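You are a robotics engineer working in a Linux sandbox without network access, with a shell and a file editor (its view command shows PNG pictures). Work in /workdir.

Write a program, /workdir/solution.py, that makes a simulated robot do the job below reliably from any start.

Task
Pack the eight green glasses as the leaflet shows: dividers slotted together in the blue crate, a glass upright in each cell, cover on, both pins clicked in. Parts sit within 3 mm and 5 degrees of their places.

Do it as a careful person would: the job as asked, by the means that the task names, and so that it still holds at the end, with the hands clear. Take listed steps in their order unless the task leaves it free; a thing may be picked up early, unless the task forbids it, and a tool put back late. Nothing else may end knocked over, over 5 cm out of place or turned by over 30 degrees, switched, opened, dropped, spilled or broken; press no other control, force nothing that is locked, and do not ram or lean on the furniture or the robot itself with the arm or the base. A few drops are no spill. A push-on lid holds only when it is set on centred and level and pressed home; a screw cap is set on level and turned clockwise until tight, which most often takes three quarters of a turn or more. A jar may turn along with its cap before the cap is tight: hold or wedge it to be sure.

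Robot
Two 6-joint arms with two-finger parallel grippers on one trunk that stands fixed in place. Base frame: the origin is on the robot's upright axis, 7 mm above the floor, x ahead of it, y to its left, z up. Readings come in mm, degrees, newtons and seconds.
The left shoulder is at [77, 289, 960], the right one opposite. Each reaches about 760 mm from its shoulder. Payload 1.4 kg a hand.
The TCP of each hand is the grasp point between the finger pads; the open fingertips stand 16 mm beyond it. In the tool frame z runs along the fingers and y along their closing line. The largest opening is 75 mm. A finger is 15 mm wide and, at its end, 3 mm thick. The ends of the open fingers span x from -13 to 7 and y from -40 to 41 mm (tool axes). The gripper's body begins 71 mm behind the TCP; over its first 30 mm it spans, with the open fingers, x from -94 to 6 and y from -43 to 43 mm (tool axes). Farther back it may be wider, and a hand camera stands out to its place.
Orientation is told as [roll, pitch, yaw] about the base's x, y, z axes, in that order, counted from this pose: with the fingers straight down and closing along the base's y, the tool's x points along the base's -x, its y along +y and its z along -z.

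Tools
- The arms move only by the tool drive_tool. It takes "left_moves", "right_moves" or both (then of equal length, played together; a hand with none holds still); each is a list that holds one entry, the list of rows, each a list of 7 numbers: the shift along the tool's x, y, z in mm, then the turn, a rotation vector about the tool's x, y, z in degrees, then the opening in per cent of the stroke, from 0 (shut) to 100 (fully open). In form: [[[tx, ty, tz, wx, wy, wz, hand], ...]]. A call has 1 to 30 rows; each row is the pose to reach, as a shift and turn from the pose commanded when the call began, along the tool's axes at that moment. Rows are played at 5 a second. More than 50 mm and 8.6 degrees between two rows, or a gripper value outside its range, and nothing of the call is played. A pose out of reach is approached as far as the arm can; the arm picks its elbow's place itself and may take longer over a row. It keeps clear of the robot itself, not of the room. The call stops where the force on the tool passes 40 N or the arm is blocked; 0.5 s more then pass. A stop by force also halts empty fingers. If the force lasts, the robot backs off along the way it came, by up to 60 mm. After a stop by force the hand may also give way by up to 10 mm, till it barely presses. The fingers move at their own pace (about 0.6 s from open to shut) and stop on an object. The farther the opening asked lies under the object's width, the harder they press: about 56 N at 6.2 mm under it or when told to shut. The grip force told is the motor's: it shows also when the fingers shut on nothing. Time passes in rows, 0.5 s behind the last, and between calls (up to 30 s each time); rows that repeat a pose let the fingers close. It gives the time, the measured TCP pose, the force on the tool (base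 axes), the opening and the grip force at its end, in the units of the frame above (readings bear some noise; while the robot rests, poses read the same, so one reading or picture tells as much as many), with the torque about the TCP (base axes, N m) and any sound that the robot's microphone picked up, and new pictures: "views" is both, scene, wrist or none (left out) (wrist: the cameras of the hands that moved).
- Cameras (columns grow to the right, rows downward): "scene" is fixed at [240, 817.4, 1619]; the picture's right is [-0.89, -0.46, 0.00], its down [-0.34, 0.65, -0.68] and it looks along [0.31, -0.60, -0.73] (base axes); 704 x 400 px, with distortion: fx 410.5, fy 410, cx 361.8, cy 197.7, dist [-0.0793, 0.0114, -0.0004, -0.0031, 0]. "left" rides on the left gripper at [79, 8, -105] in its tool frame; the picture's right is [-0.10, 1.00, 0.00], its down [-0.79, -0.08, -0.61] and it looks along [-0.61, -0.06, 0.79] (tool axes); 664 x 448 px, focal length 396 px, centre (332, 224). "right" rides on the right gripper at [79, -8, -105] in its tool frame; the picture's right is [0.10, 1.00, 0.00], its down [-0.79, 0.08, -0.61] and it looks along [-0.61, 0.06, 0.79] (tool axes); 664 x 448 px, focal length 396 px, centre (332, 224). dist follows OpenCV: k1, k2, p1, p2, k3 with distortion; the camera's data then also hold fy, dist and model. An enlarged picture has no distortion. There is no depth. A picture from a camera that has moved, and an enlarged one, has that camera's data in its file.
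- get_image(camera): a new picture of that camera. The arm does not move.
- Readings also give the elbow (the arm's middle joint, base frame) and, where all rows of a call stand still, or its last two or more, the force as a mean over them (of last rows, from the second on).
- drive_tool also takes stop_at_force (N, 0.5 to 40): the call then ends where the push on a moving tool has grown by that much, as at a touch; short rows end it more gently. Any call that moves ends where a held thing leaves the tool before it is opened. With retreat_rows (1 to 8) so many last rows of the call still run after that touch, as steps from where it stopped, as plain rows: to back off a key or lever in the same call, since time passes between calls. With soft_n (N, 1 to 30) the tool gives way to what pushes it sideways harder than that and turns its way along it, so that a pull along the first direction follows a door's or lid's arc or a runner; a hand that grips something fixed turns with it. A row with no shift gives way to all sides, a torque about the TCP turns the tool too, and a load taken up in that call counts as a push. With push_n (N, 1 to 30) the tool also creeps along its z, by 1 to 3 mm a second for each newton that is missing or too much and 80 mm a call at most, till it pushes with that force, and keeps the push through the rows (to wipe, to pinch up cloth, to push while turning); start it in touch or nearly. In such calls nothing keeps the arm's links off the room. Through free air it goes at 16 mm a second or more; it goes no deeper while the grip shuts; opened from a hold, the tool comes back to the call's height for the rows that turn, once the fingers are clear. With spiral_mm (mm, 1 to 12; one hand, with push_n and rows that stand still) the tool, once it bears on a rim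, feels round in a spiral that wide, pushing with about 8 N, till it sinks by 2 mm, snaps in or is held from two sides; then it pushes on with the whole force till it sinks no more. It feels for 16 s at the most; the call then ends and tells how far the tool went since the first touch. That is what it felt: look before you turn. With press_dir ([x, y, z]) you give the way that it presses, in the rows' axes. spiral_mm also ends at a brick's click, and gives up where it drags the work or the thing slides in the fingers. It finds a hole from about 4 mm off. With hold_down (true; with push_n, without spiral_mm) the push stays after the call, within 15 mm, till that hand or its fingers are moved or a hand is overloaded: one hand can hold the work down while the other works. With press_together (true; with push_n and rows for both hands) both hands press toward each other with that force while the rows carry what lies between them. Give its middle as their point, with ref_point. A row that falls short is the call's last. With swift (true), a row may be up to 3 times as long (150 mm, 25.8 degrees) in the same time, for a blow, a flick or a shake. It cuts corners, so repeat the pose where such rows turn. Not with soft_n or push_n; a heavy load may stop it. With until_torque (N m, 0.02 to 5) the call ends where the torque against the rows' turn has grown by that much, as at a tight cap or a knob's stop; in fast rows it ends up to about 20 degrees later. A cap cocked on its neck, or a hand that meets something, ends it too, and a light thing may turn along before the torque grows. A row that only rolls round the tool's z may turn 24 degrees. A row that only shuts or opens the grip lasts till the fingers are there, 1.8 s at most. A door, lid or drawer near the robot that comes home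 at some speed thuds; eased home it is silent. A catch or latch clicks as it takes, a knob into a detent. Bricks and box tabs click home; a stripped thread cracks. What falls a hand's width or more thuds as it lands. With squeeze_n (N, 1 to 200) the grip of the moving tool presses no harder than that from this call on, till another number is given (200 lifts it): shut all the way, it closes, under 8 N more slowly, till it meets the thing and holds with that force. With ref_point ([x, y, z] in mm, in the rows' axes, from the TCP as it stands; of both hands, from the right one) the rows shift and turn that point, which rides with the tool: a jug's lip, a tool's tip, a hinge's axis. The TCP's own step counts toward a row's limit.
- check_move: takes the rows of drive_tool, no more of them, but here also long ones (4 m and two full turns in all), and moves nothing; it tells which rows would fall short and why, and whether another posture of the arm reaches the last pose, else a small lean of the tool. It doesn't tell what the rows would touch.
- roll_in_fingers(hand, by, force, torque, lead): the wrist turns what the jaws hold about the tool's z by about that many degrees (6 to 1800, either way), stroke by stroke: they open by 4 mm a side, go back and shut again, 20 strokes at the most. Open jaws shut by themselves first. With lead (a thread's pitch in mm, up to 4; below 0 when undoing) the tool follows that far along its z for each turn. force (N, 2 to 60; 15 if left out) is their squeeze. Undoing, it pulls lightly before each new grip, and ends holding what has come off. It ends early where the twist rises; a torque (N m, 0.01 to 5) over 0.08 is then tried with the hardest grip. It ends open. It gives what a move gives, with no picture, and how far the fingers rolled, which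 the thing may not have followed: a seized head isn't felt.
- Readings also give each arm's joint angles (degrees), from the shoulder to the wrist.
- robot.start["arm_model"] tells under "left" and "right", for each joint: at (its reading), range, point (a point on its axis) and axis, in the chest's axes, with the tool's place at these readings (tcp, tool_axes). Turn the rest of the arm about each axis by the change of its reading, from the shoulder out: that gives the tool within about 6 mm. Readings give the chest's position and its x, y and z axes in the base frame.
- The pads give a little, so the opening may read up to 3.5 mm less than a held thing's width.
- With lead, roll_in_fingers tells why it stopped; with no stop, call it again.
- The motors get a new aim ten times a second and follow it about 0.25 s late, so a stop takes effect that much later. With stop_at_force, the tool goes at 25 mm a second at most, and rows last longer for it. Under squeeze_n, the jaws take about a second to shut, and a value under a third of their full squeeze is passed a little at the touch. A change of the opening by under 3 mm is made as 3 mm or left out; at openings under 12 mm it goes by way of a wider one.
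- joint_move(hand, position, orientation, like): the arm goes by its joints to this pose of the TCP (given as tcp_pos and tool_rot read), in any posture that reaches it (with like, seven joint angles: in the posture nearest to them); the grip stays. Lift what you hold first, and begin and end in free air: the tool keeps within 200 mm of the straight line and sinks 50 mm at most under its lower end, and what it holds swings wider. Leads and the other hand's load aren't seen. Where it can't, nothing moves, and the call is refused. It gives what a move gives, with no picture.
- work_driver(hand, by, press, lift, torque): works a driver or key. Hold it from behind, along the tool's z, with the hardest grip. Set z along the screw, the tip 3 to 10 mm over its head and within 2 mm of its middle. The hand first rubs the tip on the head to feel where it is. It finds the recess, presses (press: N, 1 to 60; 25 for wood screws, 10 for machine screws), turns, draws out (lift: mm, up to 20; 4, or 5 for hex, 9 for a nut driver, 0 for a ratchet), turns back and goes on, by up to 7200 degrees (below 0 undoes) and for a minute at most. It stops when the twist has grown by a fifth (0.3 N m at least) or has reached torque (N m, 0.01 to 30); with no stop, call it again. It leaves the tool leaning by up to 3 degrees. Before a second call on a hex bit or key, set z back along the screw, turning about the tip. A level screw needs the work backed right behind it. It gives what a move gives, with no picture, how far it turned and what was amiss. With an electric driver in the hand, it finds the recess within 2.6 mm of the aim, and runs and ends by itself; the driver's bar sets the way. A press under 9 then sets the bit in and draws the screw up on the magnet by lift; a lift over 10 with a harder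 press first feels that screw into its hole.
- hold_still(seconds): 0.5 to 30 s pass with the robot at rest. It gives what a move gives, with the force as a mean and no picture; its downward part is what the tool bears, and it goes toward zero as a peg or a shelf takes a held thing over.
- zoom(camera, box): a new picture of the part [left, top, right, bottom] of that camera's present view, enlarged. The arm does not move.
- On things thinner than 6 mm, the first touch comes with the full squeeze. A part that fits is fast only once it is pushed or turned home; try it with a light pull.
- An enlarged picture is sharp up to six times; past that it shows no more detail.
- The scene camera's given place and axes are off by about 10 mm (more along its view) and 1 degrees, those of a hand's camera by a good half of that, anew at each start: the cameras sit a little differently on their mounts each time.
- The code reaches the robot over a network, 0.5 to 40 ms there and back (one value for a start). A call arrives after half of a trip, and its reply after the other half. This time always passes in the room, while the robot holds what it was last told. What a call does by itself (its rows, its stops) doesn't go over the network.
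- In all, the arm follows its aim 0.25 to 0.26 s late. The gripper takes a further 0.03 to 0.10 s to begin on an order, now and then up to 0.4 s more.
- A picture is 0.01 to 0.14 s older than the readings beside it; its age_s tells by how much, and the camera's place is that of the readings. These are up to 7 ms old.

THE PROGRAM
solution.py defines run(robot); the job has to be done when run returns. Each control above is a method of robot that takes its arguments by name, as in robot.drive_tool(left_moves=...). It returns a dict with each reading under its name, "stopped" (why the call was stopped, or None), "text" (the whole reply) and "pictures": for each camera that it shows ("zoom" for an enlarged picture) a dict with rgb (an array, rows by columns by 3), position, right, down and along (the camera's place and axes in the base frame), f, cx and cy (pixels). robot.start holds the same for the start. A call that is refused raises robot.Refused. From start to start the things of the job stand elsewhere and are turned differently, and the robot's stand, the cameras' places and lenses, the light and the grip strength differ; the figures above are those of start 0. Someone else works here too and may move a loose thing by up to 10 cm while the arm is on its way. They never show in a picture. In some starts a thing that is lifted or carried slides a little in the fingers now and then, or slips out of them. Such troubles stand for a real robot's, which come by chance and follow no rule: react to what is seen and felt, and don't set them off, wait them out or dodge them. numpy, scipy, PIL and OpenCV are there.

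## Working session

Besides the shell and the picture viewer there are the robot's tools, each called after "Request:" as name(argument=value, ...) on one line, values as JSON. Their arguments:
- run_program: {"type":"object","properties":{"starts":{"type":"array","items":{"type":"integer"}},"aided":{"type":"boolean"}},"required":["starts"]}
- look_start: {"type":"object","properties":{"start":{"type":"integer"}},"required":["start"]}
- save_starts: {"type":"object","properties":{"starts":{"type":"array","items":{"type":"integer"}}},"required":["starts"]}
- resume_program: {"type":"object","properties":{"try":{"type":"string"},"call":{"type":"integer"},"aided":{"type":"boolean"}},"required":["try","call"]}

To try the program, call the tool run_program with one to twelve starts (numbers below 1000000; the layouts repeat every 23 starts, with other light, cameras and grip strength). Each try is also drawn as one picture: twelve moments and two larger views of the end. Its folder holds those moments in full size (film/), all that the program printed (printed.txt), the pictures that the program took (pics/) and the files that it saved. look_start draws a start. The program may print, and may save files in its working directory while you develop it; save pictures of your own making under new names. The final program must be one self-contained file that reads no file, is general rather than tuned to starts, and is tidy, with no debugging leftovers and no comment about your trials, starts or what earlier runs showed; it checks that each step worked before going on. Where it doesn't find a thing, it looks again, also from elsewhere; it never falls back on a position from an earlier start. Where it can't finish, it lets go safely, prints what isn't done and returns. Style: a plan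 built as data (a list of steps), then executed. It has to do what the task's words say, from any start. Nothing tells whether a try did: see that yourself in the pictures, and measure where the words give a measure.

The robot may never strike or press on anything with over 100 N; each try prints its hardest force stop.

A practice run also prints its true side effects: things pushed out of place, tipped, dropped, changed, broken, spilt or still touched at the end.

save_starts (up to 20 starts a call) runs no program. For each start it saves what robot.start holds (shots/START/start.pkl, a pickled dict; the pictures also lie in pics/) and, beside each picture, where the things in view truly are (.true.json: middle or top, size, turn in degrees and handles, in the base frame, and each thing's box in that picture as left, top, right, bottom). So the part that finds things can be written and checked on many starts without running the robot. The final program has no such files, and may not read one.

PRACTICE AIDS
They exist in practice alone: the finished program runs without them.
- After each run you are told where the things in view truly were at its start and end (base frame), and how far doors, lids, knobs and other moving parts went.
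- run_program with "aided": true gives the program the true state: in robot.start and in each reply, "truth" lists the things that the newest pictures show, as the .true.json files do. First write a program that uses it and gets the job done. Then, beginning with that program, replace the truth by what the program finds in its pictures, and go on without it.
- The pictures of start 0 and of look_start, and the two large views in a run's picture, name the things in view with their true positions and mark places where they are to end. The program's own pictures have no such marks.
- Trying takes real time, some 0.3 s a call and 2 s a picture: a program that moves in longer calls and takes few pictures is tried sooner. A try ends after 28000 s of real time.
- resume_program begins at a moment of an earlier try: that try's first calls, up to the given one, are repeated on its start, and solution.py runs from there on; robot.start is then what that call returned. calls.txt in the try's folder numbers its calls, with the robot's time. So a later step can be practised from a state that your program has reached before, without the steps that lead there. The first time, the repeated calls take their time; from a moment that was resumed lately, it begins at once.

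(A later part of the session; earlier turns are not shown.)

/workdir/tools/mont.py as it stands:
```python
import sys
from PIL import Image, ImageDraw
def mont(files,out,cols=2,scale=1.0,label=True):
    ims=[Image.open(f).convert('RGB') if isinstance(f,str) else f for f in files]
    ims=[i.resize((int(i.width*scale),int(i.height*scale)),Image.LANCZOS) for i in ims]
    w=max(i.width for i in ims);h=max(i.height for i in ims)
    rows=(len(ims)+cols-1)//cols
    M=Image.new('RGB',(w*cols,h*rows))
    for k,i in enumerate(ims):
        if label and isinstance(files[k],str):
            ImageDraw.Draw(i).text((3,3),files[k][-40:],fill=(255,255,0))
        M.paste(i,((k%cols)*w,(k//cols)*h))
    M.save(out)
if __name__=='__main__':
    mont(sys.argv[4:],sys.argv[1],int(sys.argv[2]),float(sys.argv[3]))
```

```bash
cd /workdir && cat src/f_bench.py src/g_choose.py
```

```text
# ---------------------------------------------------------------- the bench and the ways over it

Block = namedtuple('Block', 'frame half round')


def block(frame, low, high, is_round=False):
    low, high = np.array(low, float), np.array(high, float)
    return Block(frame @ pose((low + high) / 2), (high - low) / 2, is_round)


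def blocks_of(kind, frame):
    return [block(frame, low, high, kind.round) for low, high in kind.bulk]


ROBOT_TOP = block(np.eye(4), (-100, -495, 800), (128, 495, 895))


def gaps(blocks, balls):
    """For each group of balls (x, y, z, radius), its distance from the nearest block."""
    points, least = balls[..., :3], np.full(balls.shape[:-1], 200.0)
    low, high = points.reshape(-1, 3).min(0), points.reshape(-1, 3).max(0)
    for frame, half, is_round in blocks:
        if (np.maximum(low - frame[:3, 3], frame[:3, 3] - high) > abs(frame[:3, :3]) @ half + 80).any():
            continue
        beyond = abs((points - frame[:3, 3]) @ frame[:3, :3])
        if is_round:
            beyond[..., 0], beyond[..., 1] = np.hypot(beyond[..., 0], beyond[..., 1]), 0
        beyond -= half
        least = np.minimum(least, np.sqrt((np.maximum(beyond, 0) ** 2).sum(-1)) + np.minimum(beyond.max(-1), 0))
    return (least - balls[..., 3]).min(-1)


def balls_at(frames, balls):
    """The balls as they lie at each of many frames."""
    points = balls[:, :3] @ frames[:, :3, :3].transpose(0, 2, 1) + frames[:, None, :3, 3]
    return np.concatenate([points, np.broadcast_to(balls[:, 3:], points.shape[:2] + (1,))], -1)


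def as_balls(points, radius=0.0):
    return np.c_[points, np.full(len(points), radius)]


def wrist_balls(hand, tools):
    palm = tools[:, :3, 3] - TOOL_SIDE * tools[:, :3, 0] - TOOL_LENGTH * tools[:, :3, 2]
    return as_balls(palm - 62 * unit(np.cross(np.cross(UP, palm - ARM_FOOT[hand]), tools[:, :3, 2])), 38)[:, None]


class Bench:
    """What is known of the table and the things on it."""

    def __init__(self):
        self.table = ARM_FOOT['left'][2] - 220.0  # only to aim the first looks; then it is measured
        self.things = []
        self.clutter = []
        self.bare = np.zeros(COARSE.xy.shape[:2])  # how far the table is bare around each cell
        self.unseen(480.0)

    def unseen(self, middle):
        """Until the things are found, the hands keep well over the table and away from its back."""
        level = shift(z=self.table)
        self.clutter = [block(level, (150, -900, 0), (1000, 900, 95)),
                        block(level, (middle + 170, -900, 0), (1200, 900, 330))]

    def of(self, *kinds):
        return [thing for thing in self.things if thing.kind in kinds]

    def loose(self, kind):
        return [thing for thing in self.of(kind) if thing.seat is None]

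    @property
    def crate(self):
        return self.of(CRATE)[0]

    @property
    def packed(self):
        return [thing for thing in self.things if thing.seat is not None]

    def crate_shape(self):
        """What shows of the crate as it is packed by now."""
        if not self.packed:
            return EMPTY_CRATE
        covers = [placed(COVER.shape, thing.seat) for thing in self.packed if thing.kind is COVER]
        dividers = [placed(divider_top(thing.kind.hull[:, 0].max()), thing.seat)
                    for thing in self.packed if thing.kind in (LONG, SHORT)]
        parts = [CRATE_FLANGES, *covers] if covers else [CRATE_RIM, *dividers]
        return lambda eye: join([part(eye) for part in parts])

    def set_crate(self, frame):
        self.crate.frame = facing(frame, self.crate.frame)
        for thing in self.packed:
            thing.frame = self.crate.frame @ thing.seat

    @property
    def fixed(self):
        return [ROBOT_TOP, block(shift(z=self.table), (100, -1000, -40), (1200, 1000, 0))] + self.clutter

    def blocks(self, skip=()):
        return [part for thing in self.things if thing not in skip for part in blocks_of(thing.kind, thing.frame)]

    def clearance(self, arm, tools):
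        """How far hand, wrist and load stay from everything else at each of these poses."""
        balls = gripper_balls(round(max(arm.width, arm.opening)))
        if arm.held:
            balls = np.r_[balls, as_balls(apply(arm.hold, arm.held.kind.hull))]
        return gaps(self.fixed + self.blocks([arm.held]),
                    np.concatenate([balls_at(tools, balls), wrist_balls(arm.hand, tools)], 1))

    def travel(self, arm, goal):
        """Takes the hand to a true pose, in an arc over whatever is in the way."""
        start, end = backward(arm.hand, arm.aim)[0], arm.joints_for(goal)
        time = np.linspace(0, 1, 41)[:, None]
        options = []
        for arc in (0, 4, 9, 15, 23):
            share = np.clip((time - 0.1) / 0.8, 0, 1) if arc else time
            rise = np.sin(np.pi / 2 * np.clip(3 * np.minimum(time, 1 - time), 0, 1))
            way = start + (end - start) * share ** 2 * (3 - 2 * share) + arc * rise * [0, -1, 0, 1, 0, 0]
            way = np.clip(way, np.minimum(JOINT_LOW, np.minimum(start, end)), np.maximum(JOINT_HIGH, np.maximum(start, end)))
            tools = np.array([arm.tool_at(joints) for joints in way])
            free = self.clearance(arm, tools)
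            gone = np.r_[0, np.cumsum(np.linalg.norm(np.diff(tools[:, :3, 3], axis=0), axis=1))]
            wanted = np.minimum(22, np.minimum(free[0] + 0.3 * gone, free[-1] + 0.3 * (gone[-1] - gone)) - 3)
            options.append(((wanted - free).max(), arc, way, tools))
            if options[-1][0] <= 0:
                break
        _, _, way, tools = min(options, key=lambda option: option[0] + 0.1 * option[1])
        steps = np.array([difference(a, b) for a, b in zip(tools, tools[1:])])
        rows = np.maximum(np.linalg.norm(steps[:, :3], axis=1) / (30 if arm.held else 42),
                          np.linalg.norm(steps[:, 3:], axis=1) / 8)
        rows = np.r_[0, np.cumsum(rows + 1e-6)]
        arm.follow([[np.interp(share * rows[-1], rows, joint) for joint in way.T] for share in eased(rows[-1])]
                   + [end])

    def views(self, arm, points, distances, direction=UP, leans=(0, 12, 24, 36), pixel=(0, -95)):
        """Free tool poses that look at the points: the poses, their joints, the share seen and the lean."""
        target = np.mean(points, 0)
        sight = unit([*pixel, 396.0])
        aiming = pose(axes=Rotation.align_vectors([-UP], [sight])[0].as_matrix()) @ inverse(arm.mount)
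        base = pose(target, Rotation.align_vectors([unit(direction)], [UP])[0].as_matrix())
        rolls = np.array([spin(z=roll) for roll in range(0, 360, 15)])
        seats = [(lean, base @ spin(z=around) @ spin(y=lean) @ shift(z=distance)) for distance in distances
                 for lean in leans for around in range(0, 360, 45 if lean else 360)]
        tools = np.concatenate([seat @ rolls @ aiming for _, seat in seats])
        lean = np.repeat([lean for lean, _ in seats], len(rolls))
        joints, room = arm.reach(tools)
        good = np.flatnonzero((room > 4) & (abs(joints[:, 0]) < 95) & (joints[:, 1] > -25) & (joints[:, 2] < 140))
        if len(good):
            good = good[self.clearance(arm, tools[good]) > 22]
        return tools[good], joints[good], self.shares(arm, tools[good], points), lean[good]

    @staticmethod
    def shares(arm, tools, points):
        """How many of the points the hand's camera sees from each of these poses."""
        blank = Picture({'rgb': np.zeros((448, 664, 3), np.uint8), 'f': 396.0, 'cx': 332, 'cy': 224}, arm.mount, 1)
        load = [apply(arm.hold, arm.held.kind.opaque)] if arm.held else []
        blank.hide(gripper_hulls(arm.width if arm.held else arm.opening) + load, 12)
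        blank.clear[:14] = 0
        return blank.sees((points - tools[:, None, :3, 3]) @ tools[:, :3, :3]).mean(-1)

    def look(self, arm, points, distances, direction=UP, **options):
        """A picture of the points from the handiest place that shows them well."""
        tools, joints, share, lean = self.views(arm, points, distances, direction, **options)
        if not len(tools):
            raise Trouble(f'the {arm.hand} hand finds no place to look from')
        self.travel(arm, tools[np.argmin(0.3 * lean - 60 * share + 0.08 * abs(joints - arm.joints).max(1))])
        return arm.picture()

    def peek(self, arm, tool, points, heights=(0, 40)):
        """A picture of the points from near this pose, with the hand turned as it is there."""
        shifts = np.array([(x, y, z) for x in range(-160, 161, 32) for y in range(-160, 161, 32) for z in heights])
        tools = np.array([pose(offset) for offset in shifts]) @ tool
        merit = 600 * np.minimum(self.shares(arm, tools, points), 0.7) - np.linalg.norm(shifts, axis=1)
        merit -= 1000 * (arm.reach(tools)[1] < 0.5) + 20 * np.maximum(12 - self.clearance(arm, tools), 0)
        self.travel(arm, tools[merit.argmax()])
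        return arm.picture()

    def map_table(self, albums):
        """Finds from each hand's pictures where the table is bare, and where a cloth lies on it."""
        def beside(thing):
            return (abs(apply(inverse(levelled(thing.frame)), COARSE.level(0))[..., :2]) - thing.kind.hull.max(0)[:2]).max(-1)

        around = beside(self.crate)
        bare, cloth = np.zeros((2,) + around.shape)
        for pictures in albums:
            flats = []
            for picture in pictures:
                teal, seen = COARSE.flatten(picture, mask(picture, 'teal'), self.table + 30)
                cloth += teal - 0.5 * seen
                red, green, blue = cv2.split(cv2.log(cv2.GaussianBlur(as_float(picture), (0, 0), 1.5) + 10))
                crate, seen = COARSE.flatten(picture, mask(picture, 'blue'), self.table)
                tints = [COARSE.flatten(picture, image, self.table)[0] for image in (blue - red, blue - green, -green)]
                flats.append((np.stack(tints, -1), (seen > 0.99) & (crate < 0.01)))
            usual = np.median(np.concatenate([flat[seen & (around > 4) & (around < 40)] for flat, seen in flats]), 0)
            for flat, seen in flats:
                bare += seen * ((abs(flat - usual - [0.05, 0.03, 0.1]) < [0.1, 0.065, 0.4]).all(-1) - 0.45)
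        bare = ndimage.binary_closing(ndimage.binary_opening(bare > 0) | (around < 4), iterations=2)
        for thing in self.of(COVER, LONG, SHORT):  # their board is nearly of the table's colour
            bare &= beside(thing) > (18 if thing.kind is COVER else 60)
        labels, _ = ndimage.label(bare)
        self.bare = ndimage.distance_transform_edt(labels == labels.flat[around.argmin()]) * COARSE.cell
        cloth = ndimage.binary_opening(ndimage.binary_closing(cloth > 0, iterations=3), iterations=4)
        self.clutter = [self.backdrop()]
        for heap, height in ((cloth, 60), (ndimage.binary_erosion(cloth, iterations=6), 125)):
            for row in range(0, len(heap), 7):
                for part in ndimage.find_objects(np.uint8(heap[row:row + 7])):
                    cells = COARSE.xy[row:row + 7][part]
                    self.clutter.append(block(shift(z=self.table), (*cells[0, 0] - 2, 0), (*cells[-1, -1] + 2, height)))

    def backdrop(self):
        """What stands behind the things is not known, so the hands keep out of there."""
        yaw = np.median([wrap(heading(thing.frame), 180) for thing in self.of(LONG, SHORT, COVER)] or [0])
        frame = shift(z=self.table) @ spin(z=yaw)
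        depth = max(apply(inverse(frame), thing.hull)[:, 0].max() for thing in self.of(CRATE, COVER, LONG, GLASS))
        return block(frame, (depth + 65, -1200, 0), (1400, 1200, 330))

# ---------------------------------------------------------------- choosing hands and grips
# Each way to hold a thing somewhere has a cost, in an array by arm, twin and grip.

NEVER, STOPOVER, CRATE_MOVE = 100.0, 5.0, 8.0
TAKING_SPARE, LEAVING_SPARE = 14.0, 7.0  # how much wider than the thing the fingers open
Move = namedtuple('Move', 'cost arm twin grip goal_twin')
HAND_BODY = gripper_balls(0)[gripper_balls(0)[:, 3] > 0]


def crowding(gap):
    return np.where(gap > 0.3, 6 * np.exp(-np.maximum(gap, 0) / 2.5), NEVER)


class Chooser:
    def __init__(self, bench, arms):
        self.bench, self.arms = bench, arms

    def strains(self, kind, frame):
        """The costs of reach, of lean and of coming near what stays where it is."""
        tools = frame @ kind.holds
        costs = np.full((len(self.arms),) + tools.shape[:2], NEVER)
        upright = np.argwhere((tools[..., 2, 2] < -0.35) & (abs(tools[..., 2, 1]) < (0.12 if tilt(frame) > 45 else 0.45)))
        tools = tools[tuple(upright.T)]
        for cost, arm in zip(costs, self.arms):
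            joints, room = arm.reach(np.array([tools, shift(z=kind.lift) @ tools]))
            room = np.minimum(room, 160 - joints[..., 2]).min(0)
            good = room > 1
            if good.any():
                cost[tuple(upright[good].T)] = (
                    5 / (room[good] + 2) + 4 * (1 + tools[good, 2, 2]) + 8 * tools[good, 2, 1] ** 2
                    + 0.3 * (joints[0, good, 5] / 120) ** 2 + 0.5 * (joints[0, good, 4] / 45) ** 2
                    + crowding(gaps(self.bench.fixed, balls_at(tools[good], HAND_BODY)) - 2))
        return costs + 0.2 * (kind.grips[:, 0, 3] / 30) ** 2

    @staticmethod
    def crowded(kind, frame, blocks, opening, asked=True):
        """The costs of the open hand coming near these blocks, by twin and grip."""
        asked = np.broadcast_to(asked, kind.holds.shape[:2])
        costs = np.zeros(asked.shape)
        if asked.any():
            costs[asked] = crowding(gaps(blocks, balls_at(frame @ kind.holds[asked], gripper_balls(round(opening)))))
        return costs

    def costs(self, kind, frame, blocks, spare):
        costs = self.strains(kind, frame)
        return costs + self.crowded(kind, frame, blocks, kind.width + spare, costs.min(0) < NEVER)

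    def taking(self, thing, gone=()):
        """The costs of taking a thing from where it rests, when these others have gone."""
        height = min(thing.hull[:, 2].min(), self.bench.table + BOARD)
        ground = block(shift(*thing.middle[:2], height - 2), *box(300, 300, -30, 0))
        return self.costs(thing.kind, thing.frame, self.bench.blocks([thing, *gone]) + [ground], TAKING_SPARE)

    def leaving(self, thing, goal):
        return self.costs(thing.kind, goal, self.bench.blocks([thing]), LEAVING_SPARE)

    def move(self, taking, leaving):
        both = taking.min(1) + leaving.min(1)
        arm, grip = np.unravel_index(both.argmin(), both.shape)
        return Move(both.min(), arm, taking[arm, :, grip].argmin(), grip, leaving[arm, :, grip].argmin())

    @staticmethod
    def pairing(kind, takings, leavings):
        """Which thing best goes to which seat: rows of cost, thing and seat."""
        takings, leavings = (np.array([costs.min(1).ravel() for costs in group]) for group in (takings, leavings))
        costs = (takings[:, None] + leavings).min(-1)
        indirect = takings.min(1)[:, None] + leavings.min(1) + (STOPOVER if kind.round else NEVER / 2)
        costs = np.minimum(costs, indirect)
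        things, seats = linear_sum_assignment(costs ** 1.5)
        return list(zip(costs[things, seats], things, seats))

    def stopovers(self, thing):
        """Frames at which a glass or pin can be set down on the bare table."""
        spots = COARSE.level(self.bench.table)[::6, ::6][self.bench.bare[::6, ::6] > 34]
        spots = spots[gaps(self.bench.blocks([thing]) + self.bench.clutter, as_balls(spots + UP * 30)[:, None]) > 50]
        spots = spots[::1 + len(spots) // 90]
        rests = [np.eye(4)] if thing.kind is GLASS else [
            shift(z=10.1) @ spin(z=way) @ spin(y=87) @ shift(z=-29) for way in range(0, 360, 30)]
        return [pose(spot) @ rest for spot in spots for rest in rests]

    def route(self, thing, goal):
        """The next move of a thing, and the frame it leads to: the goal or a stopover."""
        taking, leaving = self.taking(thing), self.leaving(thing, goal)
        direct = self.move(taking, leaving)
        routes = [(direct.cost, direct, goal)]
        if thing.kind.round and direct.cost > taking.min() + leaving.min() + STOPOVER:
            def via(costs):
                return self.move(taking, costs).cost + self.move(costs, leaving).cost + 2

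            frames = sorted(self.stopovers(thing), key=lambda frame: via(self.strains(thing.kind, frame)))
            for frame in frames[:25]:
                costs = self.costs(thing.kind, frame, self.bench.blocks([thing]), TAKING_SPARE)
                routes.append((via(costs), self.move(taking, costs), frame))
        cost, move, frame = min(routes, key=lambda route: route[0])
        if cost >= NEVER:
            raise Trouble(f'no hand can take the {thing.kind.name} to its place')
        return move, frame

    def crate_move(self, packing):
        """A move that brings the empty crate to where the packing is much easier, or None."""
        bench, crate = self.bench, self.bench.crate
        work, inside, gone = [], blocks_of(CRATE, np.eye(4)), [crate]
        for kind, seats in packing:
            gone += bench.of(kind)
            takings = [self.taking(thing, gone) for thing in bench.of(kind)]
            takings += [np.zeros((2,) + kind.holds.shape[:2])] * (kind.count - len(takings))
            work.append((kind, takings, [(seat, self.crowded(kind, seat, inside, kind.width + LEAVING_SPARE))
                                         for seat in seats]))
            inside += [part for seat in seats for part in blocks_of(kind, seat)]

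        def effort(frame, limit):
            total = 0.0
            for kind, takings, seats in sorted(work, key=lambda part: part[0].holds.size * len(part[2])):
                leavings = [self.strains(kind, frame @ seat) + crowded for seat, crowded in seats]
                total += sum(cost - takings[thing].min() for cost, thing, _ in self.pairing(kind, takings, leavings))
                if total > limit:
                    break
            return total

        least, best = effort(crate.frame, np.inf) - CRATE_MOVE, None
        if least < 10:
            return None
        spots = COARSE.level(bench.table)[::4, ::4][bench.bare[::4, ::4] > CRATE_WIDTH + 5]
        frames = np.array([pose(spot) for spot in spots if np.linalg.norm(spot - crate.frame[:3, 3]) < 260])
        frames = (frames.reshape(-1, 1, 4, 4) @ [spin(z=yaw) for yaw in range(0, 180, 6)]).reshape(-1, 4, 4)
        foot = balls_at(frames, as_balls(lattice(*box(CRATE_BODY, CRATE_WIDTH, 0, 0), 20)))
        margin = np.minimum(COARSE.at(bench.bare, foot).min(1) - 7,
                            gaps(bench.blocks([crate]) + bench.clutter, balls_at(frames, as_balls(CRATE_POINTS))) - 12)
        taking = self.taking(crate)
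        for k in np.random.default_rng(0).permutation(np.flatnonzero(margin > 0))[:400]:
            if self.move(taking, self.strains(CRATE, frames[k])).cost < NEVER:
                cost = np.linalg.norm(frames[k, :3, 3] - crate.frame[:3, 3]) / 60 + 12 / (margin[k] + 3)
                cost += effort(frames[k], least - cost)
                move = self.move(taking, self.leaving(crate, frames[k])) if cost < least else None
                if move and cost + move.cost < least:
                    least, best = cost + move.cost, (move, frames[k])
        return best
```

```bash
cd /workdir && cat src/h_scene.py src/i_hands.py src/j_run.py exp/dev.py
```

```text
# ---------------------------------------------------------------- getting to know the scene

CRATE_POINTS = np.array([(x, y, LEDGE) for x in np.linspace(-1, 1, 7) * CRATE_LENGTH for y in (-CRATE_WIDTH, CRATE_WIDTH)])
GLASS_TOP = ring([(CRATE_TOP - FLOOR, GLASS_RADIUS), (GLASS_HEIGHT, GLASS_RADIUS)], 16)
SURVEY = [(340, 0), (560, 0), (560, 220), (340, 220), (320, 440), (540, 440)]
REST = {'left': forward('left', [75, 5, 100, 75, 0, 0]), 'right': forward('right', [-75, 5, 100, 75, 0, 0])}


class Scout:
    """Keeps the bench up to date with the hands' cameras."""

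    def __init__(self, robot):
        self.robot = robot
        self.arms = {hand: Arm(robot, hand) for hand in HANDS}
        self.bench = Bench()
        self.busy = None

    def use(self, hand):
        """The arm that works next; the other one goes to rest."""
        arm = self.arms[hand]
        if self.busy not in (None, arm):
            self.rest(self.busy)
        self.busy = arm
        return arm

    def rest(self, arm):
        self.bench.travel(arm, arm.tool_at(backward(arm.hand, REST[arm.hand])[0]))
        self.busy = None

    def wake(self):
        for arm in self.arms.values():
            arm.jump(arm.reading)
            self.rest(arm)

    def search_crate(self, arm, near=None):
        spots = [(450, 0), (450, 220), (450, -220), (350, 0), (560, 0), (400, 400), (400, -400)]
        for x, y in ([] if near is None else [near[:2, 3]]) + spots:
            picture = self.bench.look(arm, apply(shift(x, y, self.bench.table) @ spin(z=90), CRATE_POINTS), (430,))
            found = find_crate(picture, self.bench.table, self.bench.crate_shape(), 6)
            if found:
                return picture, found
        raise Trouble('the crate is not to be seen')

    def calibrate(self, arm, near=None):
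        """Looks at the crate from many sides to learn where this hand and its camera truly are."""
        picture, found = self.search_crate(arm, near)
        fingers, sightings, visited, refused = False, [], [], 0
        for _ in range(30):
            if found:
                seen = inverse(picture.eye) @ found.frame
                fingers = fingers or arm.find_fingers()
                crate = levelled(found.frame)
            if found and fingers:
                sightings.append(arm.sighting(seen, found.spread))
                crate, misses = arm.calibrate(sightings)
                if len(sightings) > 5 and misses.max() > 9:
                    del sightings[misses.argmax()]
                    refused += 1
                    if refused % 3 == 0:  # the crate has been moved meanwhile
                        sightings, crate = [], levelled(found.frame)
                elif len(sightings) == 10:
                    return crate
            visited.append(arm.joints)
            tools, joints, share, _ = self.bench.views(arm, apply(crate, CRATE_POINTS), (250, 310, 380),
                                                       leans=(0, 15, 30, 42))
            novelty = np.min([np.linalg.norm((joints - old) * [2, 1, 0.7, 1, 1, 0.4], axis=1) for old in visited], 0)
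            merit = novelty + 150 * np.minimum(share, 0.85) - 0.25 * abs(joints - arm.joints).max(1)
            self.bench.travel(arm, tools[merit.argmax()])
            picture = arm.picture()
            found = fit([picture], EMPTY_CRATE, crate, (8, 8, 8, 2, 2, 2), (8, 5, 3.5, 2.5, 2.5))
            if found.share < 0.8:
                found = find_crate(picture, crate[2, 3], EMPTY_CRATE, 4)
        raise Trouble(f'the {arm.hand} arm could not be calibrated')
    def get_ready(self):
        """Calibrates both arms and gives them one room, in which they see the crate at the same place."""
        self.wake()
        crates = {}
        for hand in HANDS:
            crates[hand] = self.calibrate(self.use(hand), crates.get('left'))
        for hand in HANDS * 2:
            now = facing(levelled(self.search_crate(self.use(hand), crates[hand])[1].frame), crates[hand])
            if np.hypot(*(apply(now, CRATE_POINTS) - apply(crates[hand], CRATE_POINTS)).T[:2]).max() < 6:
                break
            crates[hand] = now
        place = (crates['left'][:3, 3] + crates['right'][:3, 3]) / 2
        crate = pose(place, crates['left'][:3, :3]) @ spin(z=wrap(heading(crates['right']) - heading(crates['left']), 180) / 2)
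        for hand, arm in self.arms.items():
            arm.room = facing(crate, crates[hand]) @ inverse(crates[hand])
        self.bench.table, self.bench.things = place[2], [Thing(CRATE, crate)]
        self.bench.unseen(place[0] + 40)

    def sweep(self, hand, height, spots):
        """Pictures of this hand's side of the bench; a spot is how far ahead, and how far beside the crate."""
        arm = self.use(hand)
        arm.grip(0)
        for ahead, beside in spots:
            middle = (ahead, self.bench.crate.frame[1, 3] + beside * np.sign(ARM_FOOT[hand][1]), self.bench.table)
            points = lattice(*box(0.3 * height, 0.3 * height, 0, 0), 50) + middle
            if len(self.bench.views(arm, points, (height,), pixel=(0, -55))[0]):
                yield self.bench.look(arm, points, (height,), pixel=(0, -55))

    def survey(self):
        bench = self.bench
        albums = [list(self.sweep(hand, 440, SURVEY)) for hand in HANDS]
        for kind in FINDERS:
            bench.things += find(kind, albums[0] + albums[1], bench.table, bench.things)[:kind.count]
        for kind in (LONG, SHORT, COVER, GLASS):
            self.search(kind)
        bench.map_table(albums)

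    def search(self, kind):
        """Looks all over the bench, from nearer and nearer, until no thing of this kind is missing."""
        bench = self.bench
        if len(bench.of(kind)) < kind.count:
            for height, hand in itertools.product((380, 290), HANDS[::-1] if kind.round else HANDS):
                spots = [(ahead, beside + height - 380) for beside in range(0, 700, 170)
                         for ahead in (260, 440, 620)[::1 if beside % 340 else -1]]
                for picture in self.sweep(hand, height, spots):
                    self.review(picture, kind)
                    if len(bench.of(kind)) == kind.count:
                        return

    def review(self, picture, kind, doubted=None):
        """Updates the loose things of a kind from a picture; the doubted one is forgotten unless it shows."""
        bench, unseen, new = self.bench, self.bench.loose(kind), []
        for found in find(kind, [picture], bench.table, [thing for thing in bench.things if thing not in unseen]):
            same = [thing for thing in unseen if np.linalg.norm(thing.middle - found.middle) < 24]
            if not same:
                new.append(found)
                continue
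            unseen.remove(same[0])
            if same[0] is doubted or picture.sees(found.hull).all():
                same[0].frame = found.frame
        gone = [thing for thing in unseen if thing is not doubted and picture.sees(thing.hull).all()][:len(new)]
        bench.things = [thing for thing in bench.things if thing not in gone and not (thing is doubted and thing in unseen)]
        bench.things += new[:kind.count - len(bench.of(kind))]

    def inspect(self, arm, thing):
        """Looks closely at a loose thing; tells whether it is still there."""
        arm.opening = STROKE
        distance = 190 + 0.4 * np.ptp(thing.kind.hull[:, 0])
        self.review(self.bench.look(arm, thing.hull, (distance, distance + 50)), thing.kind, thing)
        return thing in self.bench.things

    def see_crate(self, arm, picture, slack):
        """Updates the crate's pose from a picture; tells whether it is within `slack` mm of where it was."""
        crate = self.bench.crate
        hulls = [apply(arm.tool @ arm.hold, arm.held.kind.opaque)] if arm.held else []
        found = refit(picture.without(hulls), self.bench.crate_shape(), crate.frame, slack, np.array([1, 1, 1, 0.2, 0.2, 0.3]) * slack / 2)
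        if found.share < (0.3 if arm.held and arm.held.kind is COVER else 0.55) or found.count < 25:
            return False
        self.bench.set_crate(found.frame)
        return True

    def locate_crate(self, arm):
        crate = self.bench.crate
        picture = self.bench.look(arm, apply(crate.frame, CRATE_POINTS), (290, 350))
        if not self.see_crate(arm, picture, 10):
            self.bench.set_crate(self.search_crate(arm, crate.frame)[1].frame)

# ---------------------------------------------------------------- handling

def raised(tool, height):
    return shift(z=height) @ tool


def backed_off(tool, distance):
    """The pose from which open fingers go straight down over what they are to grip."""
    return pose(distance * unit(UP - tool[2, 1] * tool[:3, 1])) @ tool


class Packer(Scout):
    def __init__(self, robot):
        super().__init__(robot)
        self.chooser = Chooser(self.bench, list(self.arms.values()))

    def see_thing(self, arm, picture, thing, slack):
        kind = thing.kind
        if kind is CRATE or thing.seat is not None:
            return self.see_crate(arm, picture, slack)
        centre = pose(kind.middle)
        turns = [1.2, 1.2, 0.01] if kind.round else [0.2, 0.1, 0.4]
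        found = refit(picture, placed(kind.shape, inverse(centre)), thing.frame @ centre, slack,
                      np.array([1, 1, 1, *turns]) * slack / 2)
        if found.share < 0.55 or found.count < 20:
            return False
        thing.frame = found.frame @ inverse(centre)
        return True

    def see_held(self, arm, picture):
        """Measures how the thing sits in the fingers."""
        if arm.held.kind is CRATE:
            return
        found = refit(picture, placed(arm.held.kind.shape, arm.hold), arm.tool, 2.5, (1.5, 0.6, 1.5, 1.2, 2, 1.5))
        if found.share < 0.5 or found.count < 12:
            raise Trouble(f'the {arm.held.kind.name} is not in the hand as it should be')
        arm.hold = inverse(arm.tool) @ found.frame @ arm.hold

    def take(self, arm, thing, move):
        kind = thing.kind
        hold, grip = kind.holds[move.twin, move.grip], kind.grips[move.grip]
        arm.opening = STROKE
        if not self.see_thing(arm, self.bench.peek(arm, backed_off(thing.frame @ hold, 55), thing.hull), thing, 6):
            raise Trouble(f'the {kind.name} is not where it was')
        arm.opening = kind.width + TAKING_SPARE
        self.bench.travel(arm, backed_off(thing.frame @ hold, 40))
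        arm.settle(backed_off(thing.frame @ hold, 27), 2.5)
        arm.slide(thing.frame @ hold, 9)
        self.see_thing(arm, arm.picture(), thing, 2.5)
        arm.settle(thing.frame @ hold, 1.2)
        before = arm.tool
        arm.grip(0)
        if abs(arm.width - kind.width + 1) > 4:
            raise Trouble(f'the fingers missed the {kind.name}')
        slip = difference(inverse(grip), inverse(before) @ thing.frame @ kind.twins[move.twin])
        arm.held, arm.hold, thing.seat = thing, inverse(grip) @ nudge(slip * [1, 0, 1, 0, 1, 0]), None
        arm.slide(raised(arm.tool, kind.lift), 16)
        self.see_held(arm, arm.picture())

    def let_go(self, arm):
        thing = arm.held
        thing.frame, arm.held = arm.tool @ arm.hold, None
        arm.slide(arm.tool)
        arm.grip(thing.kind.width + LEAVING_SPARE)
        arm.slide(backed_off(arm.tool, 50), 16)

    def set_down(self, arm, frame):
        kind = arm.held.kind
        self.bench.travel(arm, raised(frame @ inverse(arm.hold), kind.lift))
        self.see_held(arm, arm.picture())
        arm.slide(raised(frame @ inverse(arm.hold), 10), 16)
        arm.slide(raised(frame @ inverse(arm.hold), -6), 5)
        self.let_go(arm)

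    def insert(self, arm, seat):
        thing, kind, crate = arm.held, arm.held.kind, self.bench.crate

        def over(height):
            return crate.frame @ shift(z=height) @ seat @ inverse(arm.hold)

        def height():
            return apply(inverse(crate.frame @ seat) @ arm.tool @ arm.hold, (0, 0, 0))[2]

        picture = self.bench.peek(arm, over(kind.lift), apply(crate.frame, CRATE_POINTS))
        self.see_held(arm, picture)
        if not self.see_crate(arm, picture, 7):
            raise Trouble('the crate is not where it was')
        self.bench.travel(arm, over(kind.lift))
        for attempt in range(5):
            if not attempt:
                arm.settle(over(kind.lift - 10), 2.5)
            arm.slide(over(kind.entry + 6))
            picture = arm.picture()
            self.see_held(arm, picture)
            self.see_crate(arm, picture, 2)
            arm.settle(over(kind.entry + 4))
            arm.slide(over(max(kind.entry - 14, -3)), 6)
            say('entered', height())
            if height() < kind.entry - 7:
                arm.slide(over(-3), 10)
                say('down', height())
                break
        else:
            raise Trouble(f'the {kind.name} does not go into its seat')
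        for force in (5, 12, 20, 28):
            if height() < 1.5 and force > 5:
                break
            arm.press(force)
            say('pressed', force, height())
        self.let_go(arm)
        thing.seat = seat
        self.bench.set_crate(crate.frame)
        arm.grip(STROKE)
        arm.picture()

    def carry(self, kind, seats):
        """Brings one loose thing of this kind into one of these seats, or nearer to it."""
        bench, chooser = self.bench, self.chooser
        self.search(kind)
        things = bench.loose(kind)
        if not things:
            raise Trouble(f'no {kind.name} is to be seen')
        takings = [chooser.strains(kind, thing.frame) for thing in things]
        leavings = [chooser.strains(kind, bench.crate.frame @ seat) for seat in seats]
        _, which, where = min((cost + chooser.taking(things[which]).min(), which, where)
                              for cost, which, where in sorted(chooser.pairing(kind, takings, leavings))[:4])
        thing, goal = things[which], bench.crate.frame @ seats[where]
        if self.inspect(self.use(HANDS[chooser.move(3 * takings[which], leavings[where]).arm]), thing):
            move, frame = chooser.route(thing, goal)
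            arm = self.use(HANDS[move.arm])
            self.take(arm, thing, move)
            if frame is goal:
                self.insert(arm, seats[where] @ kind.twins[move.goal_twin])
            else:
                self.set_down(arm, frame @ kind.twins[move.goal_twin])

    def fill(self, kind, seats):
        for _ in range(2 * len(seats) + 6):
            vacant = [seat for seat in seats if not any(np.allclose(thing.seat[:3, 3], seat[:3, 3])
                                                        for thing in self.bench.packed if thing.kind is kind)]
            if not vacant:
                return
            try:
                self.carry(kind, vacant)
            except Trouble as trouble:
                print(trouble)
                if self.busy.held:
                    self.busy.picture()
                    raise
                self.busy.grip(STROKE)
                self.busy.slide(raised(self.busy.tool, 40))
        raise Trouble('too many tries')

    def place_crate(self, packing):
        for _ in range(3):
            better = self.chooser.crate_move(packing)
            if not better:
                return
            move, frame = better
            arm = self.use(HANDS[move.arm])
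            self.take(arm, self.bench.crate, move)
            self.set_down(arm, frame @ CRATE.twins[move.goal_twin])
            self.locate_crate(arm)

# ---------------------------------------------------------------- the plan

PACKING = [  # each kind of part and its seats in the crate's frame, in the leaflet's order
    (LONG, [shift(z=FLOOR)]),
    (SHORT, [shift(k * PITCH, 0, FLOOR) @ spin(z=90) for k in (-1, 0, 1)]),
    (GLASS, [shift(x, y, FLOOR) for x in (-96, -32, 32, 96) for y in (-30, 30)]),
    (COVER, [shift(z=LEDGE)]),
    (PIN, [shift(x, 0, LEDGE + TAB - PIN_SHAFT) for x in (-HOLE, HOLE)]),
]
PLAN = [
    ('calibrate the arms', Packer.get_ready, ()),
    ('find the parts', Packer.survey, ()),
    ('bring the crate within reach', Packer.place_crate, (PACKING,)),
    *((f'put each {kind.name} in its place', Packer.fill, (kind, seats)) for kind, seats in PACKING),
]


def run(robot):
    packer = Packer(robot)
    for name, action, arguments in PLAN:
        action(packer, *arguments)


# ======== development harness (not part of the final program)
import pickle, time, sys, traceback
np.set_printoptions(precision=1,suppress=True,linewidth=220)
DEV=dict(pics=[],calls=[],truth=None,t=0.,n=0,marks=[])
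def say(*a): print('[%d %.0fs p%d]'%(DEV['n'],DEV['t'],len(DEV['pics'])-1),*a,flush=True)
class Rec:
    def __init__(s,robot): s.r=robot; s.start=robot.start; s.Refused=robot.Refused; DEV['truth']=robot.start.get('truth')
    def __getattr__(s,name):
        def f(**kw):
            DEV['n']+=1
            try: r=getattr(s.r,name)(**kw)
            except s.Refused as e: say('REFUSED',name,e); raise
            DEV['t']=r.get('time_s',DEV['t'])
            if r.get('pictures'): DEV['truth']=r.get('truth')
            DEV['calls'].append((name,kw,{k:v for k,v in r.items() if k not in('pictures','truth')}))
            extra=[l for l in r.get('text','').split('\n') if l and not l.startswith(('time_s','left_','right_','chest')) and 'joints allow' not in l]
            if name in('drive_tool','joint_move','hold_still') and (extra or r.get('stopped')): say('TEXT',name,r.get('stopped'),' | '.join(extra)[:300])
            return r
        return f
_picture=Arm.picture
def _pic(self,box=None):
    p=_picture(self,box); p.k=len(DEV['pics'])
    DEV['pics'].append(dict(cam=self.hand if box is None else 'zoom',hand=self.hand,eye=p.eye.copy(),gains=p.gains,f=p.focal,c=p.centre,clear=cv2.imencode('.png',p.clear)[1],truth=DEV['truth'],
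        tool=self.tool,hold=self.hold.copy(),held=self.held and self.held.kind.name,width=self.width,n=DEV['n'],t=DEV['t']))
    return p
Arm.picture=_pic
_cal=Arm.calibrate
def _calib(self,S):
    C,m=_cal(self,S)
    if len(S)>=10 or m.max()>9: say('cal',self.hand,C[:3,3],'%.1f'%heading(C),m,self.errors if len(S)>=10 else '')
    return C,m
Arm.calibrate=_calib
def true_things(name): return [t for t in DEV['truth'] or [] if name in t['name']]
NAMES={LONG:'long div',SHORT:'short div',COVER:'cover',GLASS:'dessert',PIN:'pin',CRATE:'blue glass'}
def true_in_crate(kind,near):
    c=true_things('blue glass'); T=true_things(NAMES[kind])
    if not c or not T: return None
    C=facing(pose((*c[0]['centre'][:2],c[0]['foot_top_z'][0]),turn((0,0,c[0]['yaw']))),JOB.bench.crate.frame)
    return min((np.r_[apply(inverse(C),(*t['centre'][:2],t['foot_top_z'][0]))-near,t['tilt']] for t in T),key=lambda d:np.linalg.norm(d[:3]))
_refit=refit
def refit(picture,shape,guess,slack,freedom,start=None):
    f=_refit(picture,shape,guess,slack,freedom,start); who=sys._getframe(1).f_code.co_name
    say('  fit',who,'%.2f'%f.share,f.count,difference(guess,f.frame))
    e=shape(apply(inverse(f.frame),picture.eye[:3,3])); DEV.setdefault('fits',[]).append((getattr(picture,'k',None),who,Edges(*(np.float32(c) if c.ndim>1 else c for c in e))._asdict(),f.frame,guess)); return f
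def traced(cls,name,before=None,after=None):
    old=getattr(cls,name)
    def new(self,*a,**k):
        if before: say(name.upper(),*before(self,*a,**k))
        r=old(self,*a,**k)
        if after: say(name,'->',*after(self,r,*a,**k))
        return r
    setattr(cls,name,new)
def snapshot():
    B=JOB.bench; K=lambda t:B.things.index(t) if t in B.things else None
    DEV.setdefault('states',{})[DEV['n']]=pickle.dumps(dict(things=[(t.kind.name,{k:v for k,v in vars(t).items() if k not in('kind','shape')}) for t in B.things],bench={k:([tuple(b) for b in v] if k=='clutter' else v) for k,v in vars(B).items() if k not in('things','bare')},
        arms={h:({k:v for k,v in vars(a).items() if k not in('robot','held')},K(a.held)) for h,a in JOB.arms.items()},busy=JOB.busy and JOB.busy.hand)); DEV['bare']=np.float32(B.bare); return 'call %d cpu %.0f'%(DEV['n'],time.process_time())
def restore(J,D,n):
    S=pickle.loads(D['states'][n]); B=J.bench; vars(B).update(S['bench']); B.clutter=[Block(*b) for b in B.clutter]; B.bare=D['bare']; B.things=[]
    for name,v in S['things']: t=Thing([k for k in NAMES if k.name==name][0],v['frame']); vars(t).update(v); B.things.append(t)
    for h,(v,k) in S['arms'].items(): vars(J.arms[h]).update(v); J.arms[h].held=None if k is None else B.things[k]
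    J.busy=S['busy'] and J.arms[S['busy']]
_init=Packer.__init__
def _newinit(self,robot):
    global JOB
    JOB=self
    if 'RESUME' in globals():
        run_,n=RESUME; robot.start={**pickle.load(open('/workdir/shots/0/start.pkl','rb'))}; _init(self,robot); restore(self,pickle.load(open('/workdir/runs/%s/dev.pkl'%run_,'rb')),n); DEV['n']=n; del PLAN[:3 if self.bench.packed else 2]
    else: _init(self,robot)
Packer.__init__=_newinit
traced(Packer,'carry',lambda s,k,seats:(k.name,len(seats),snapshot()))
traced(Chooser,'crate_move',lambda s,p:(snapshot(),[(k.name[:5],len(s.bench.of(k))) for k in FINDERS]),lambda s,r,p:(r and (r[0],difference(s.bench.crate.frame,facing(r[1],s.bench.crate.frame))),))
traced(Packer,'take',lambda s,a,t,m:(a.hand,t.kind.name,t.middle,'tilt %.0f lean %.0f cost %.1f grip'%(tilt(t.frame),180-tilt(t.frame@t.kind.holds[m.twin,m.grip]),m.cost),m.grip),lambda s,r,a,t,m:('width',a.width,'lag',a.lag))
traced(Packer,'insert',None,lambda s,r,a,seat:('TRUE',[true_in_crate(k,seat[:3,3]) for k,ss in PACKING if any(np.allclose(x[:3,3],seat[:3,3]) for x in ss)]))
traced(Packer,'set_down',lambda s,a,f:(f[:3,3],))
_run=globals().get('run')
def run(robot):
    old=sys.stdout; sys.stdout=open('out.txt','w'); t=time.process_time()
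    try: (globals().get('experiment') or _run)(Rec(robot))
    except Exception: traceback.print_exc(file=sys.stdout); print(traceback.format_exc().split("\n")[-2],file=old)
    finally:
        say('cpu %.0f'%(time.process_time()-t)); pickle.dump(DEV,open('dev.pkl','wb')); sys.stdout.close(); sys.stdout=old
```

```bash
cd /workdir && cat tools/lib.py tools/v.py tools/s.py tools/ed.py tools/t_plan.py; ls runs | tail -20
```

```text
import sys,pickle,json,glob,os,time
os.environ.setdefault('OMP_NUM_THREADS','1'); os.environ.setdefault('OPENBLAS_NUM_THREADS','1')
sys.path.insert(0,'/workdir/tools')
for _f in sorted(glob.glob('/workdir/src/*.py')): exec(compile(open(_f).read(),_f,'exec'))
from PIL import Image
from mont import mont
np.set_printoptions(precision=2,suppress=True,linewidth=200)
def load(run):
    log=pickle.load(open(run+'/log.pkl','rb')); out=[]; last={}
    F={c:sorted(glob.glob(f'{run}/pics/*_{c}.png'),key=lambda f:int(os.path.basename(f).split('_')[0])) for c in ('left','right','scene','zoom')}
    for i,(name,kw,r) in enumerate(log):
        if 'left_tcp_pos' in r or 'right_tcp_pos' in r: last={**last,**r}
        for c,p in (r.get('pictures') or {}).items():
            f=F[c].pop(0) if F[c] else ''
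            out.append(dict(i=i,cam=c,of=kw.get('camera',c),file=f,p=p,state=last,truth=r.get('truth')))
    return log,out
def rgb(d): return np.array(Image.open(d['file']).convert('RGB'))
def camT(p):
    U,_,V=np.linalg.svd(np.array([p['right'],p['down'],p['along']]).T); return pose(p['position'],U@V)
def draw(pic,items,z=1,box=None,clear=False,text=None):
    im=np.clip(as_float(pic),0,255).astype(np.uint8)
    if clear: im=np.where(pic.clear[...,None]>0,im,im//2+np.uint8([60,0,60]))
    l,t,r,b=box or (0,0,664,448)
    v=cv2.resize(im[t:b,l:r],None,fx=z,fy=z,interpolation=cv2.INTER_CUBIC)
    for k,(shape,T) in enumerate(items):
        e=shape(apply(inverse(T),pic.eye[:3,3])); X=apply(T,e.points)
        for u in pic.project(X):
            x,y=((u-[l,t]+.5)*z-.5).round().astype(int)
            if 0<=x<v.shape[1] and 0<=y<v.shape[0]: v[y:y+2,x:x+2]=(255,0,255) if e.cue[0]!=RED else (0,255,255)
    if text: cv2.putText(v,text,(4,14),0,.5,(255,255,0),1)
    return Image.fromarray(v)
def drawfit(pic,shape,T,size=(664,448),reach=2.5,text=None,pad=12):
    e=shape(apply(inverse(T),pic.eye[:3,3]));X=apply(T,e.points);vis=pic.sees(X);U=pic.project(X)[vis]
    if not len(U): U=pic.project(X)
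    lo=np.maximum(U.min(0)-pad,0);hi=np.minimum(U.max(0)+pad,[664,448]);z=min(np.array(size)/np.maximum(hi-lo,10))
    v=cv2.warpAffine(np.clip(as_float(pic),0,255).astype(np.uint8),np.array([[z,0,-lo[0]*z],[0,z,-lo[1]*z]]),size,flags=cv2.INTER_CUBIC)
    s=seek_edges(pic,shape,T,reach);good=set()
    if s: er,_=misfit(pic,T,*s[:3]);good={tuple(x) for x in s[0][abs(er)<.4*reach]}
    for u,x in zip(U,e.points[vis]):
        a,b=((u-lo)*z).round().astype(int);v[max(b-1,0):b+1,max(a-1,0):a+1]=(0,255,0) if tuple(x) in good else (255,0,255)
    if text: cv2.putText(v,text,(4,14),0,.45,(255,255,0),1)
    return Image.fromarray(v)
class Run:
    def __init__(s,run):
        s.run=run if '/' in run else sorted(glob.glob(f'runs/*_start{run}'))[-1]; s.D=pickle.load(open(s.run+'/dev.pkl','rb')); s.P=s.D['pics']
        F={c:sorted(glob.glob(f'{s.run}/pics/*_{c}.png'),key=lambda f:int(os.path.basename(f).split('_')[0])) for c in ('left','right','zoom')}
        for c in F:
            mine=[d for d in s.P if d['cam']==c]
            fs=F[c][len(F[c])-len(mine):] if len(F[c])>=len(mine) else F[c][(c!='zoom'):]
            for d,f in zip(mine,fs): d['file']=f
    def pic(s,k):
        d=s.P[k]; p=Picture(dict(rgb=rgb(d),f=d['f'],cx=d['c'][0]+.5,cy=d['c'][1]+.5),d['eye'],d['gains']); p.clear=cv2.imdecode(d['clear'],0); p.d=d; p.k=k; return p
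    def marks(s,n): return [(s.pic(k),T) for m,k,T in s.D['marks'] if m==n]
def plane(p,T,o,a,b,ra,rb,z,step=5):
    A,Bv=np.meshgrid(np.arange(*ra,1/z),np.arange(rb[1],rb[0],-1/z)); X=np.array(o)+A[...,None]*np.array(a)+Bv[...,None]*np.array(b)
    v=np.clip(sample(as_float(p),p.project(apply(T,X)),cv2.INTER_CUBIC),0,255).astype(np.uint8)
    for x in range(-(-int(ra[0])//step)*step,int(ra[1]),step):
        i=int(round((x-ra[0])*z))
        if x%(2*step)==0: cv2.putText(v,str(x),(i-10,10),0,.35,(0,255,255),1)
        for y in range(-(-int(rb[0])//step)*step,int(rb[1]),step):
            j=int(round((rb[1]-y)*z)); v[j:j+2,i:i+2]=(255,0,255)
            if y%(2*step)==0: cv2.putText(v,str(y),(0,j+4),0,.35,(0,255,255),1)
    return Image.fromarray(v)
def mapview(B,pics,extra=()):
    G=FINE; acc=np.zeros(G.xy.shape[:2]+(3,)); w=np.zeros(G.xy.shape[:2])
    for p in pics:
        for c in range(3): f,s=G.flatten(p,as_float(p)[...,c],B.table); acc[...,c]+=f
        w+=s
    im=np.ascontiguousarray(np.clip(acc/np.maximum(w,1e-3)[...,None],0,255).astype(np.uint8))
    cs,_=cv2.findContours(cv2.resize((B.bare>0).astype(np.uint8),im.shape[1::-1]),cv2.RETR_LIST,cv2.CHAIN_APPROX_NONE); cv2.drawContours(im,cs,-1,(0,255,0),1)
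    for col,bl in (((255,0,255),B.clutter),((255,255,0),B.blocks()),((255,0,0),extra)):
        for f,h,r in bl:
            P=(apply(f,corners(-h,h))[:,:2]-G.corner)/G.cell; cv2.polylines(im,[cv2.convexHull(P[:,::-1].round().astype(np.int32))],True,col,1)
    return Image.fromarray(im[::-1,::-1][40:,100:-130])
"""v.py [-s scale] [-c cols] run:k[:l,t,r,b] ... : pictures with their logged fits"""
from lib import *
a=sys.argv[1:]; sc=1.; cols=3; raw=False
while a[0][0]=='-':
    if a[0]=='-s': sc=float(a[1]); a=a[2:]
    elif a[0]=='-c': cols=int(a[1]); a=a[2:]
    elif a[0]=='-r': raw=True; a=a[1:]
ims=[]; runs={}
for x in a:
    r,ks,*bx=x.split(':'); R=runs.get(r) or runs.setdefault(r,Run(r))
    for k in map(int,ks.split(',')):
        p=R.pic(k); bb=tuple(map(int,bx[0].split(','))) if bx else None
        items=[] if raw else [((lambda eye,e=Edges(**e):keep(e,p.sees(apply(f,e.points))) if False else e),f) for kk,who,e,f,g in R.D.get('fits',[]) if kk==k and len(e['cue'])]
        ims.append(draw(p,items,z=664/(bb[2]-bb[0]) if bb else 1,box=bb,text=f'{r}:{k}'))
mont(ims,'view/a.png',min(cols,len(ims)),sc)
"""s.py NNN : short summary of a batch"""
import sys,glob,re
for d in sorted(glob.glob(f'/workdir/runs/{sys.argv[1]}*'),key=lambda d:int(re.findall(r'start(\d+)',d)[0])):
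    out=[]; L=open(d+'/out.txt').read().split('\n'); pos=''
    for l in L:
        m=re.match(r'\[(\d+) (\d+)s p(-?\d+)\] (.*)',l)
        if not m:
            if l and not l.startswith((' ','Traceback')): out.append(f'<<{pos} {l[:110]}>>')
            continue
        pos=f'c{m[1]}p{m[3]}'; t=m[4]
        if t.startswith('TAKE'): w=t.split(); out.append(w[1][0].upper()+w[2][:2]+re.findall(r'lean (\d+)',t)[0])
        elif t.startswith('entered'): out[-1]+='.'
        elif t.startswith('pressed') and not t.startswith('pressed 5'): out[-1]+='!'
        elif t.startswith('SET_DOWN'): out[-1]+='>'
        elif t.startswith('CRATE_MOVE'): out.append(''.join(re.findall(r"', (\d)",t)))
        elif t.startswith('TEXT'): out.append('*click*' if 'click' in t else f'<<{pos} {t[16:130]}>>')
        elif t.startswith(('REFUSED','NOTE')): out.append(f'<<{pos} {t[:130]}>>')
        elif t.startswith('cpu'): out.append(f'[{m[2]}s p{m[3]} {t}]')
    print(d.split('_')[-1][5:]+':',' '.join(out))
def sub(f,a,b):
    f='/workdir/src/'+f if '/' not in f else f
    s=open(f).read(); assert s.count(a)==1,(f,a,s.count(a)); open(f,'w').write(s.replace(a,b))
def between(f,a,z,b):
    f='/workdir/src/'+f if '/' not in f else f
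    s=open(f).read(); assert s.count(a)==1,(f,a,s.count(a)); i=s.index(a); j=s.index(z,i+1) if z else len(s); open(f,'w').write(s[:i]+b+s[j:])
from lib import *
def tr(s): 
    out=json.load(open(f'shots/{s}/pics/000_scene.true.json'))['things']
    for c in ('left','right'):
        for t in json.load(open(f'shots/{s}/pics/000_{c}.true.json'))['things']:
            if all(t['centre']!=o['centre'] for o in out): out.append(t)
    return out
class Rb: pass
def bench(s):
    T=tr(s); B=Bench(); f=lambda n:[t for t in T if n in t['name']]; F=lambda t:pose((*t['centre'][:2],t['foot_top_z'][0]),turn((0,0,t['yaw'])))
    C=F(f('blue glass')[0]); L=F(f('long')[0]); B.table=C[2,3]
    B.things=[Thing(CRATE,C),Thing(LONG,L),Thing(COVER,L@shift(0,-96))]+[Thing(SHORT,L@shift(*o)) for o in ((75,42),(-75,42),(0,84))]
    B.things+=[Thing(GLASS,pose(np.subtract(t['centre'],[0,0,33]))) for t in f('dessert')]
    B.things+=[Thing(PIN,pose((*t['centre'][:2],t['centre'][2]))@spin(z=t['yaw'])@spin(y=t['tilt'])@shift(z=-21)) for t in f('pin')]
    X=apply(inverse(L),COARSE.level(0)); x,y=X[...,0],X[...,1]
    G=apply(inverse(L),[t.middle for t in B.of(GLASS) if t.frame[2,3]>B.table+6]); gy=G[:,1].max()+35
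    bare=(x>-215)&(x<230)&(y<200)&(y>-950)&~((abs(x)<184)&(y>-180))&~((x>-150)&(x<130)&(y<gy)&(y>gy-250))&~((x>185)&(abs(y+400)<120))
    B.bare=ndimage.distance_transform_edt(bare)*4; B.clutter=[B.backdrop(),block(L,(200,-520,0),(400,-280,110))]
    r=Rb(); r.start=pickle.load(open(f'shots/{s}/start.pkl','rb')); return B,Chooser(B,[Arm(r,h) for h in HANDS])
if __name__=='__main__':
  for s in map(int,sys.argv[1:]) if sys.argv[1:] else range(20):
    B,CH=bench(s); t=time.time(); out='%d'%s
    for _ in range(3):
        m=CH.crate_move(PACKING)
        if not m: break
        d=difference(B.crate.frame,facing(m[1],B.crate.frame)); out+=' CRATE %s %.0fmm %.0fdeg c%.1f'%('LR'[m[0].arm],np.linalg.norm(d[:3]),d[5],m[0].cost); B.set_crate(m[1])
    out+=' (%.1fs)'%(time.time()-t)
    for kind,seats in PACKING:
        seats=list(seats); out+=' |'
        for it in range(14):
            if not seats: break
            loose=B.loose(kind)
            c,i,j=min(CH.pairing(kind,[CH.strains(kind,t.frame) for t in loose],[CH.strains(kind,B.crate.frame@s_) for s_ in seats]))
            th=loose[i]; goal=B.crate.frame@seats[j]
            try: mv,fr=CH.route(th,goal)
            except Trouble: out+=' FAIL(%.0f,%.0f)'%(CH.taking(th).min(),CH.leaving(th,goal).min()); mv=None; fr=goal
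            if mv: out+=' %s%.0f/%.0f:%.0f'%('LR'[mv.arm],180-tilt(th.frame@kind.holds[mv.twin,mv.grip]),180-tilt(fr@kind.holds[mv.goal_twin,mv.grip]),mv.cost)+('' if fr is goal else '>')
            th.frame=fr
            if fr is goal: th.seat=seats.pop(j)
    print(out,'%.1fs'%(time.time()-t))
009_start7
010_start2
011_start3
012_start8
013_start3
014_start2
014_start3
014_start4
014_start8
015_start10
015_start2
015_start3
016_start0
016_start10
016_start12
016_start14
016_start2
016_start3
016_start4
016_start5
```

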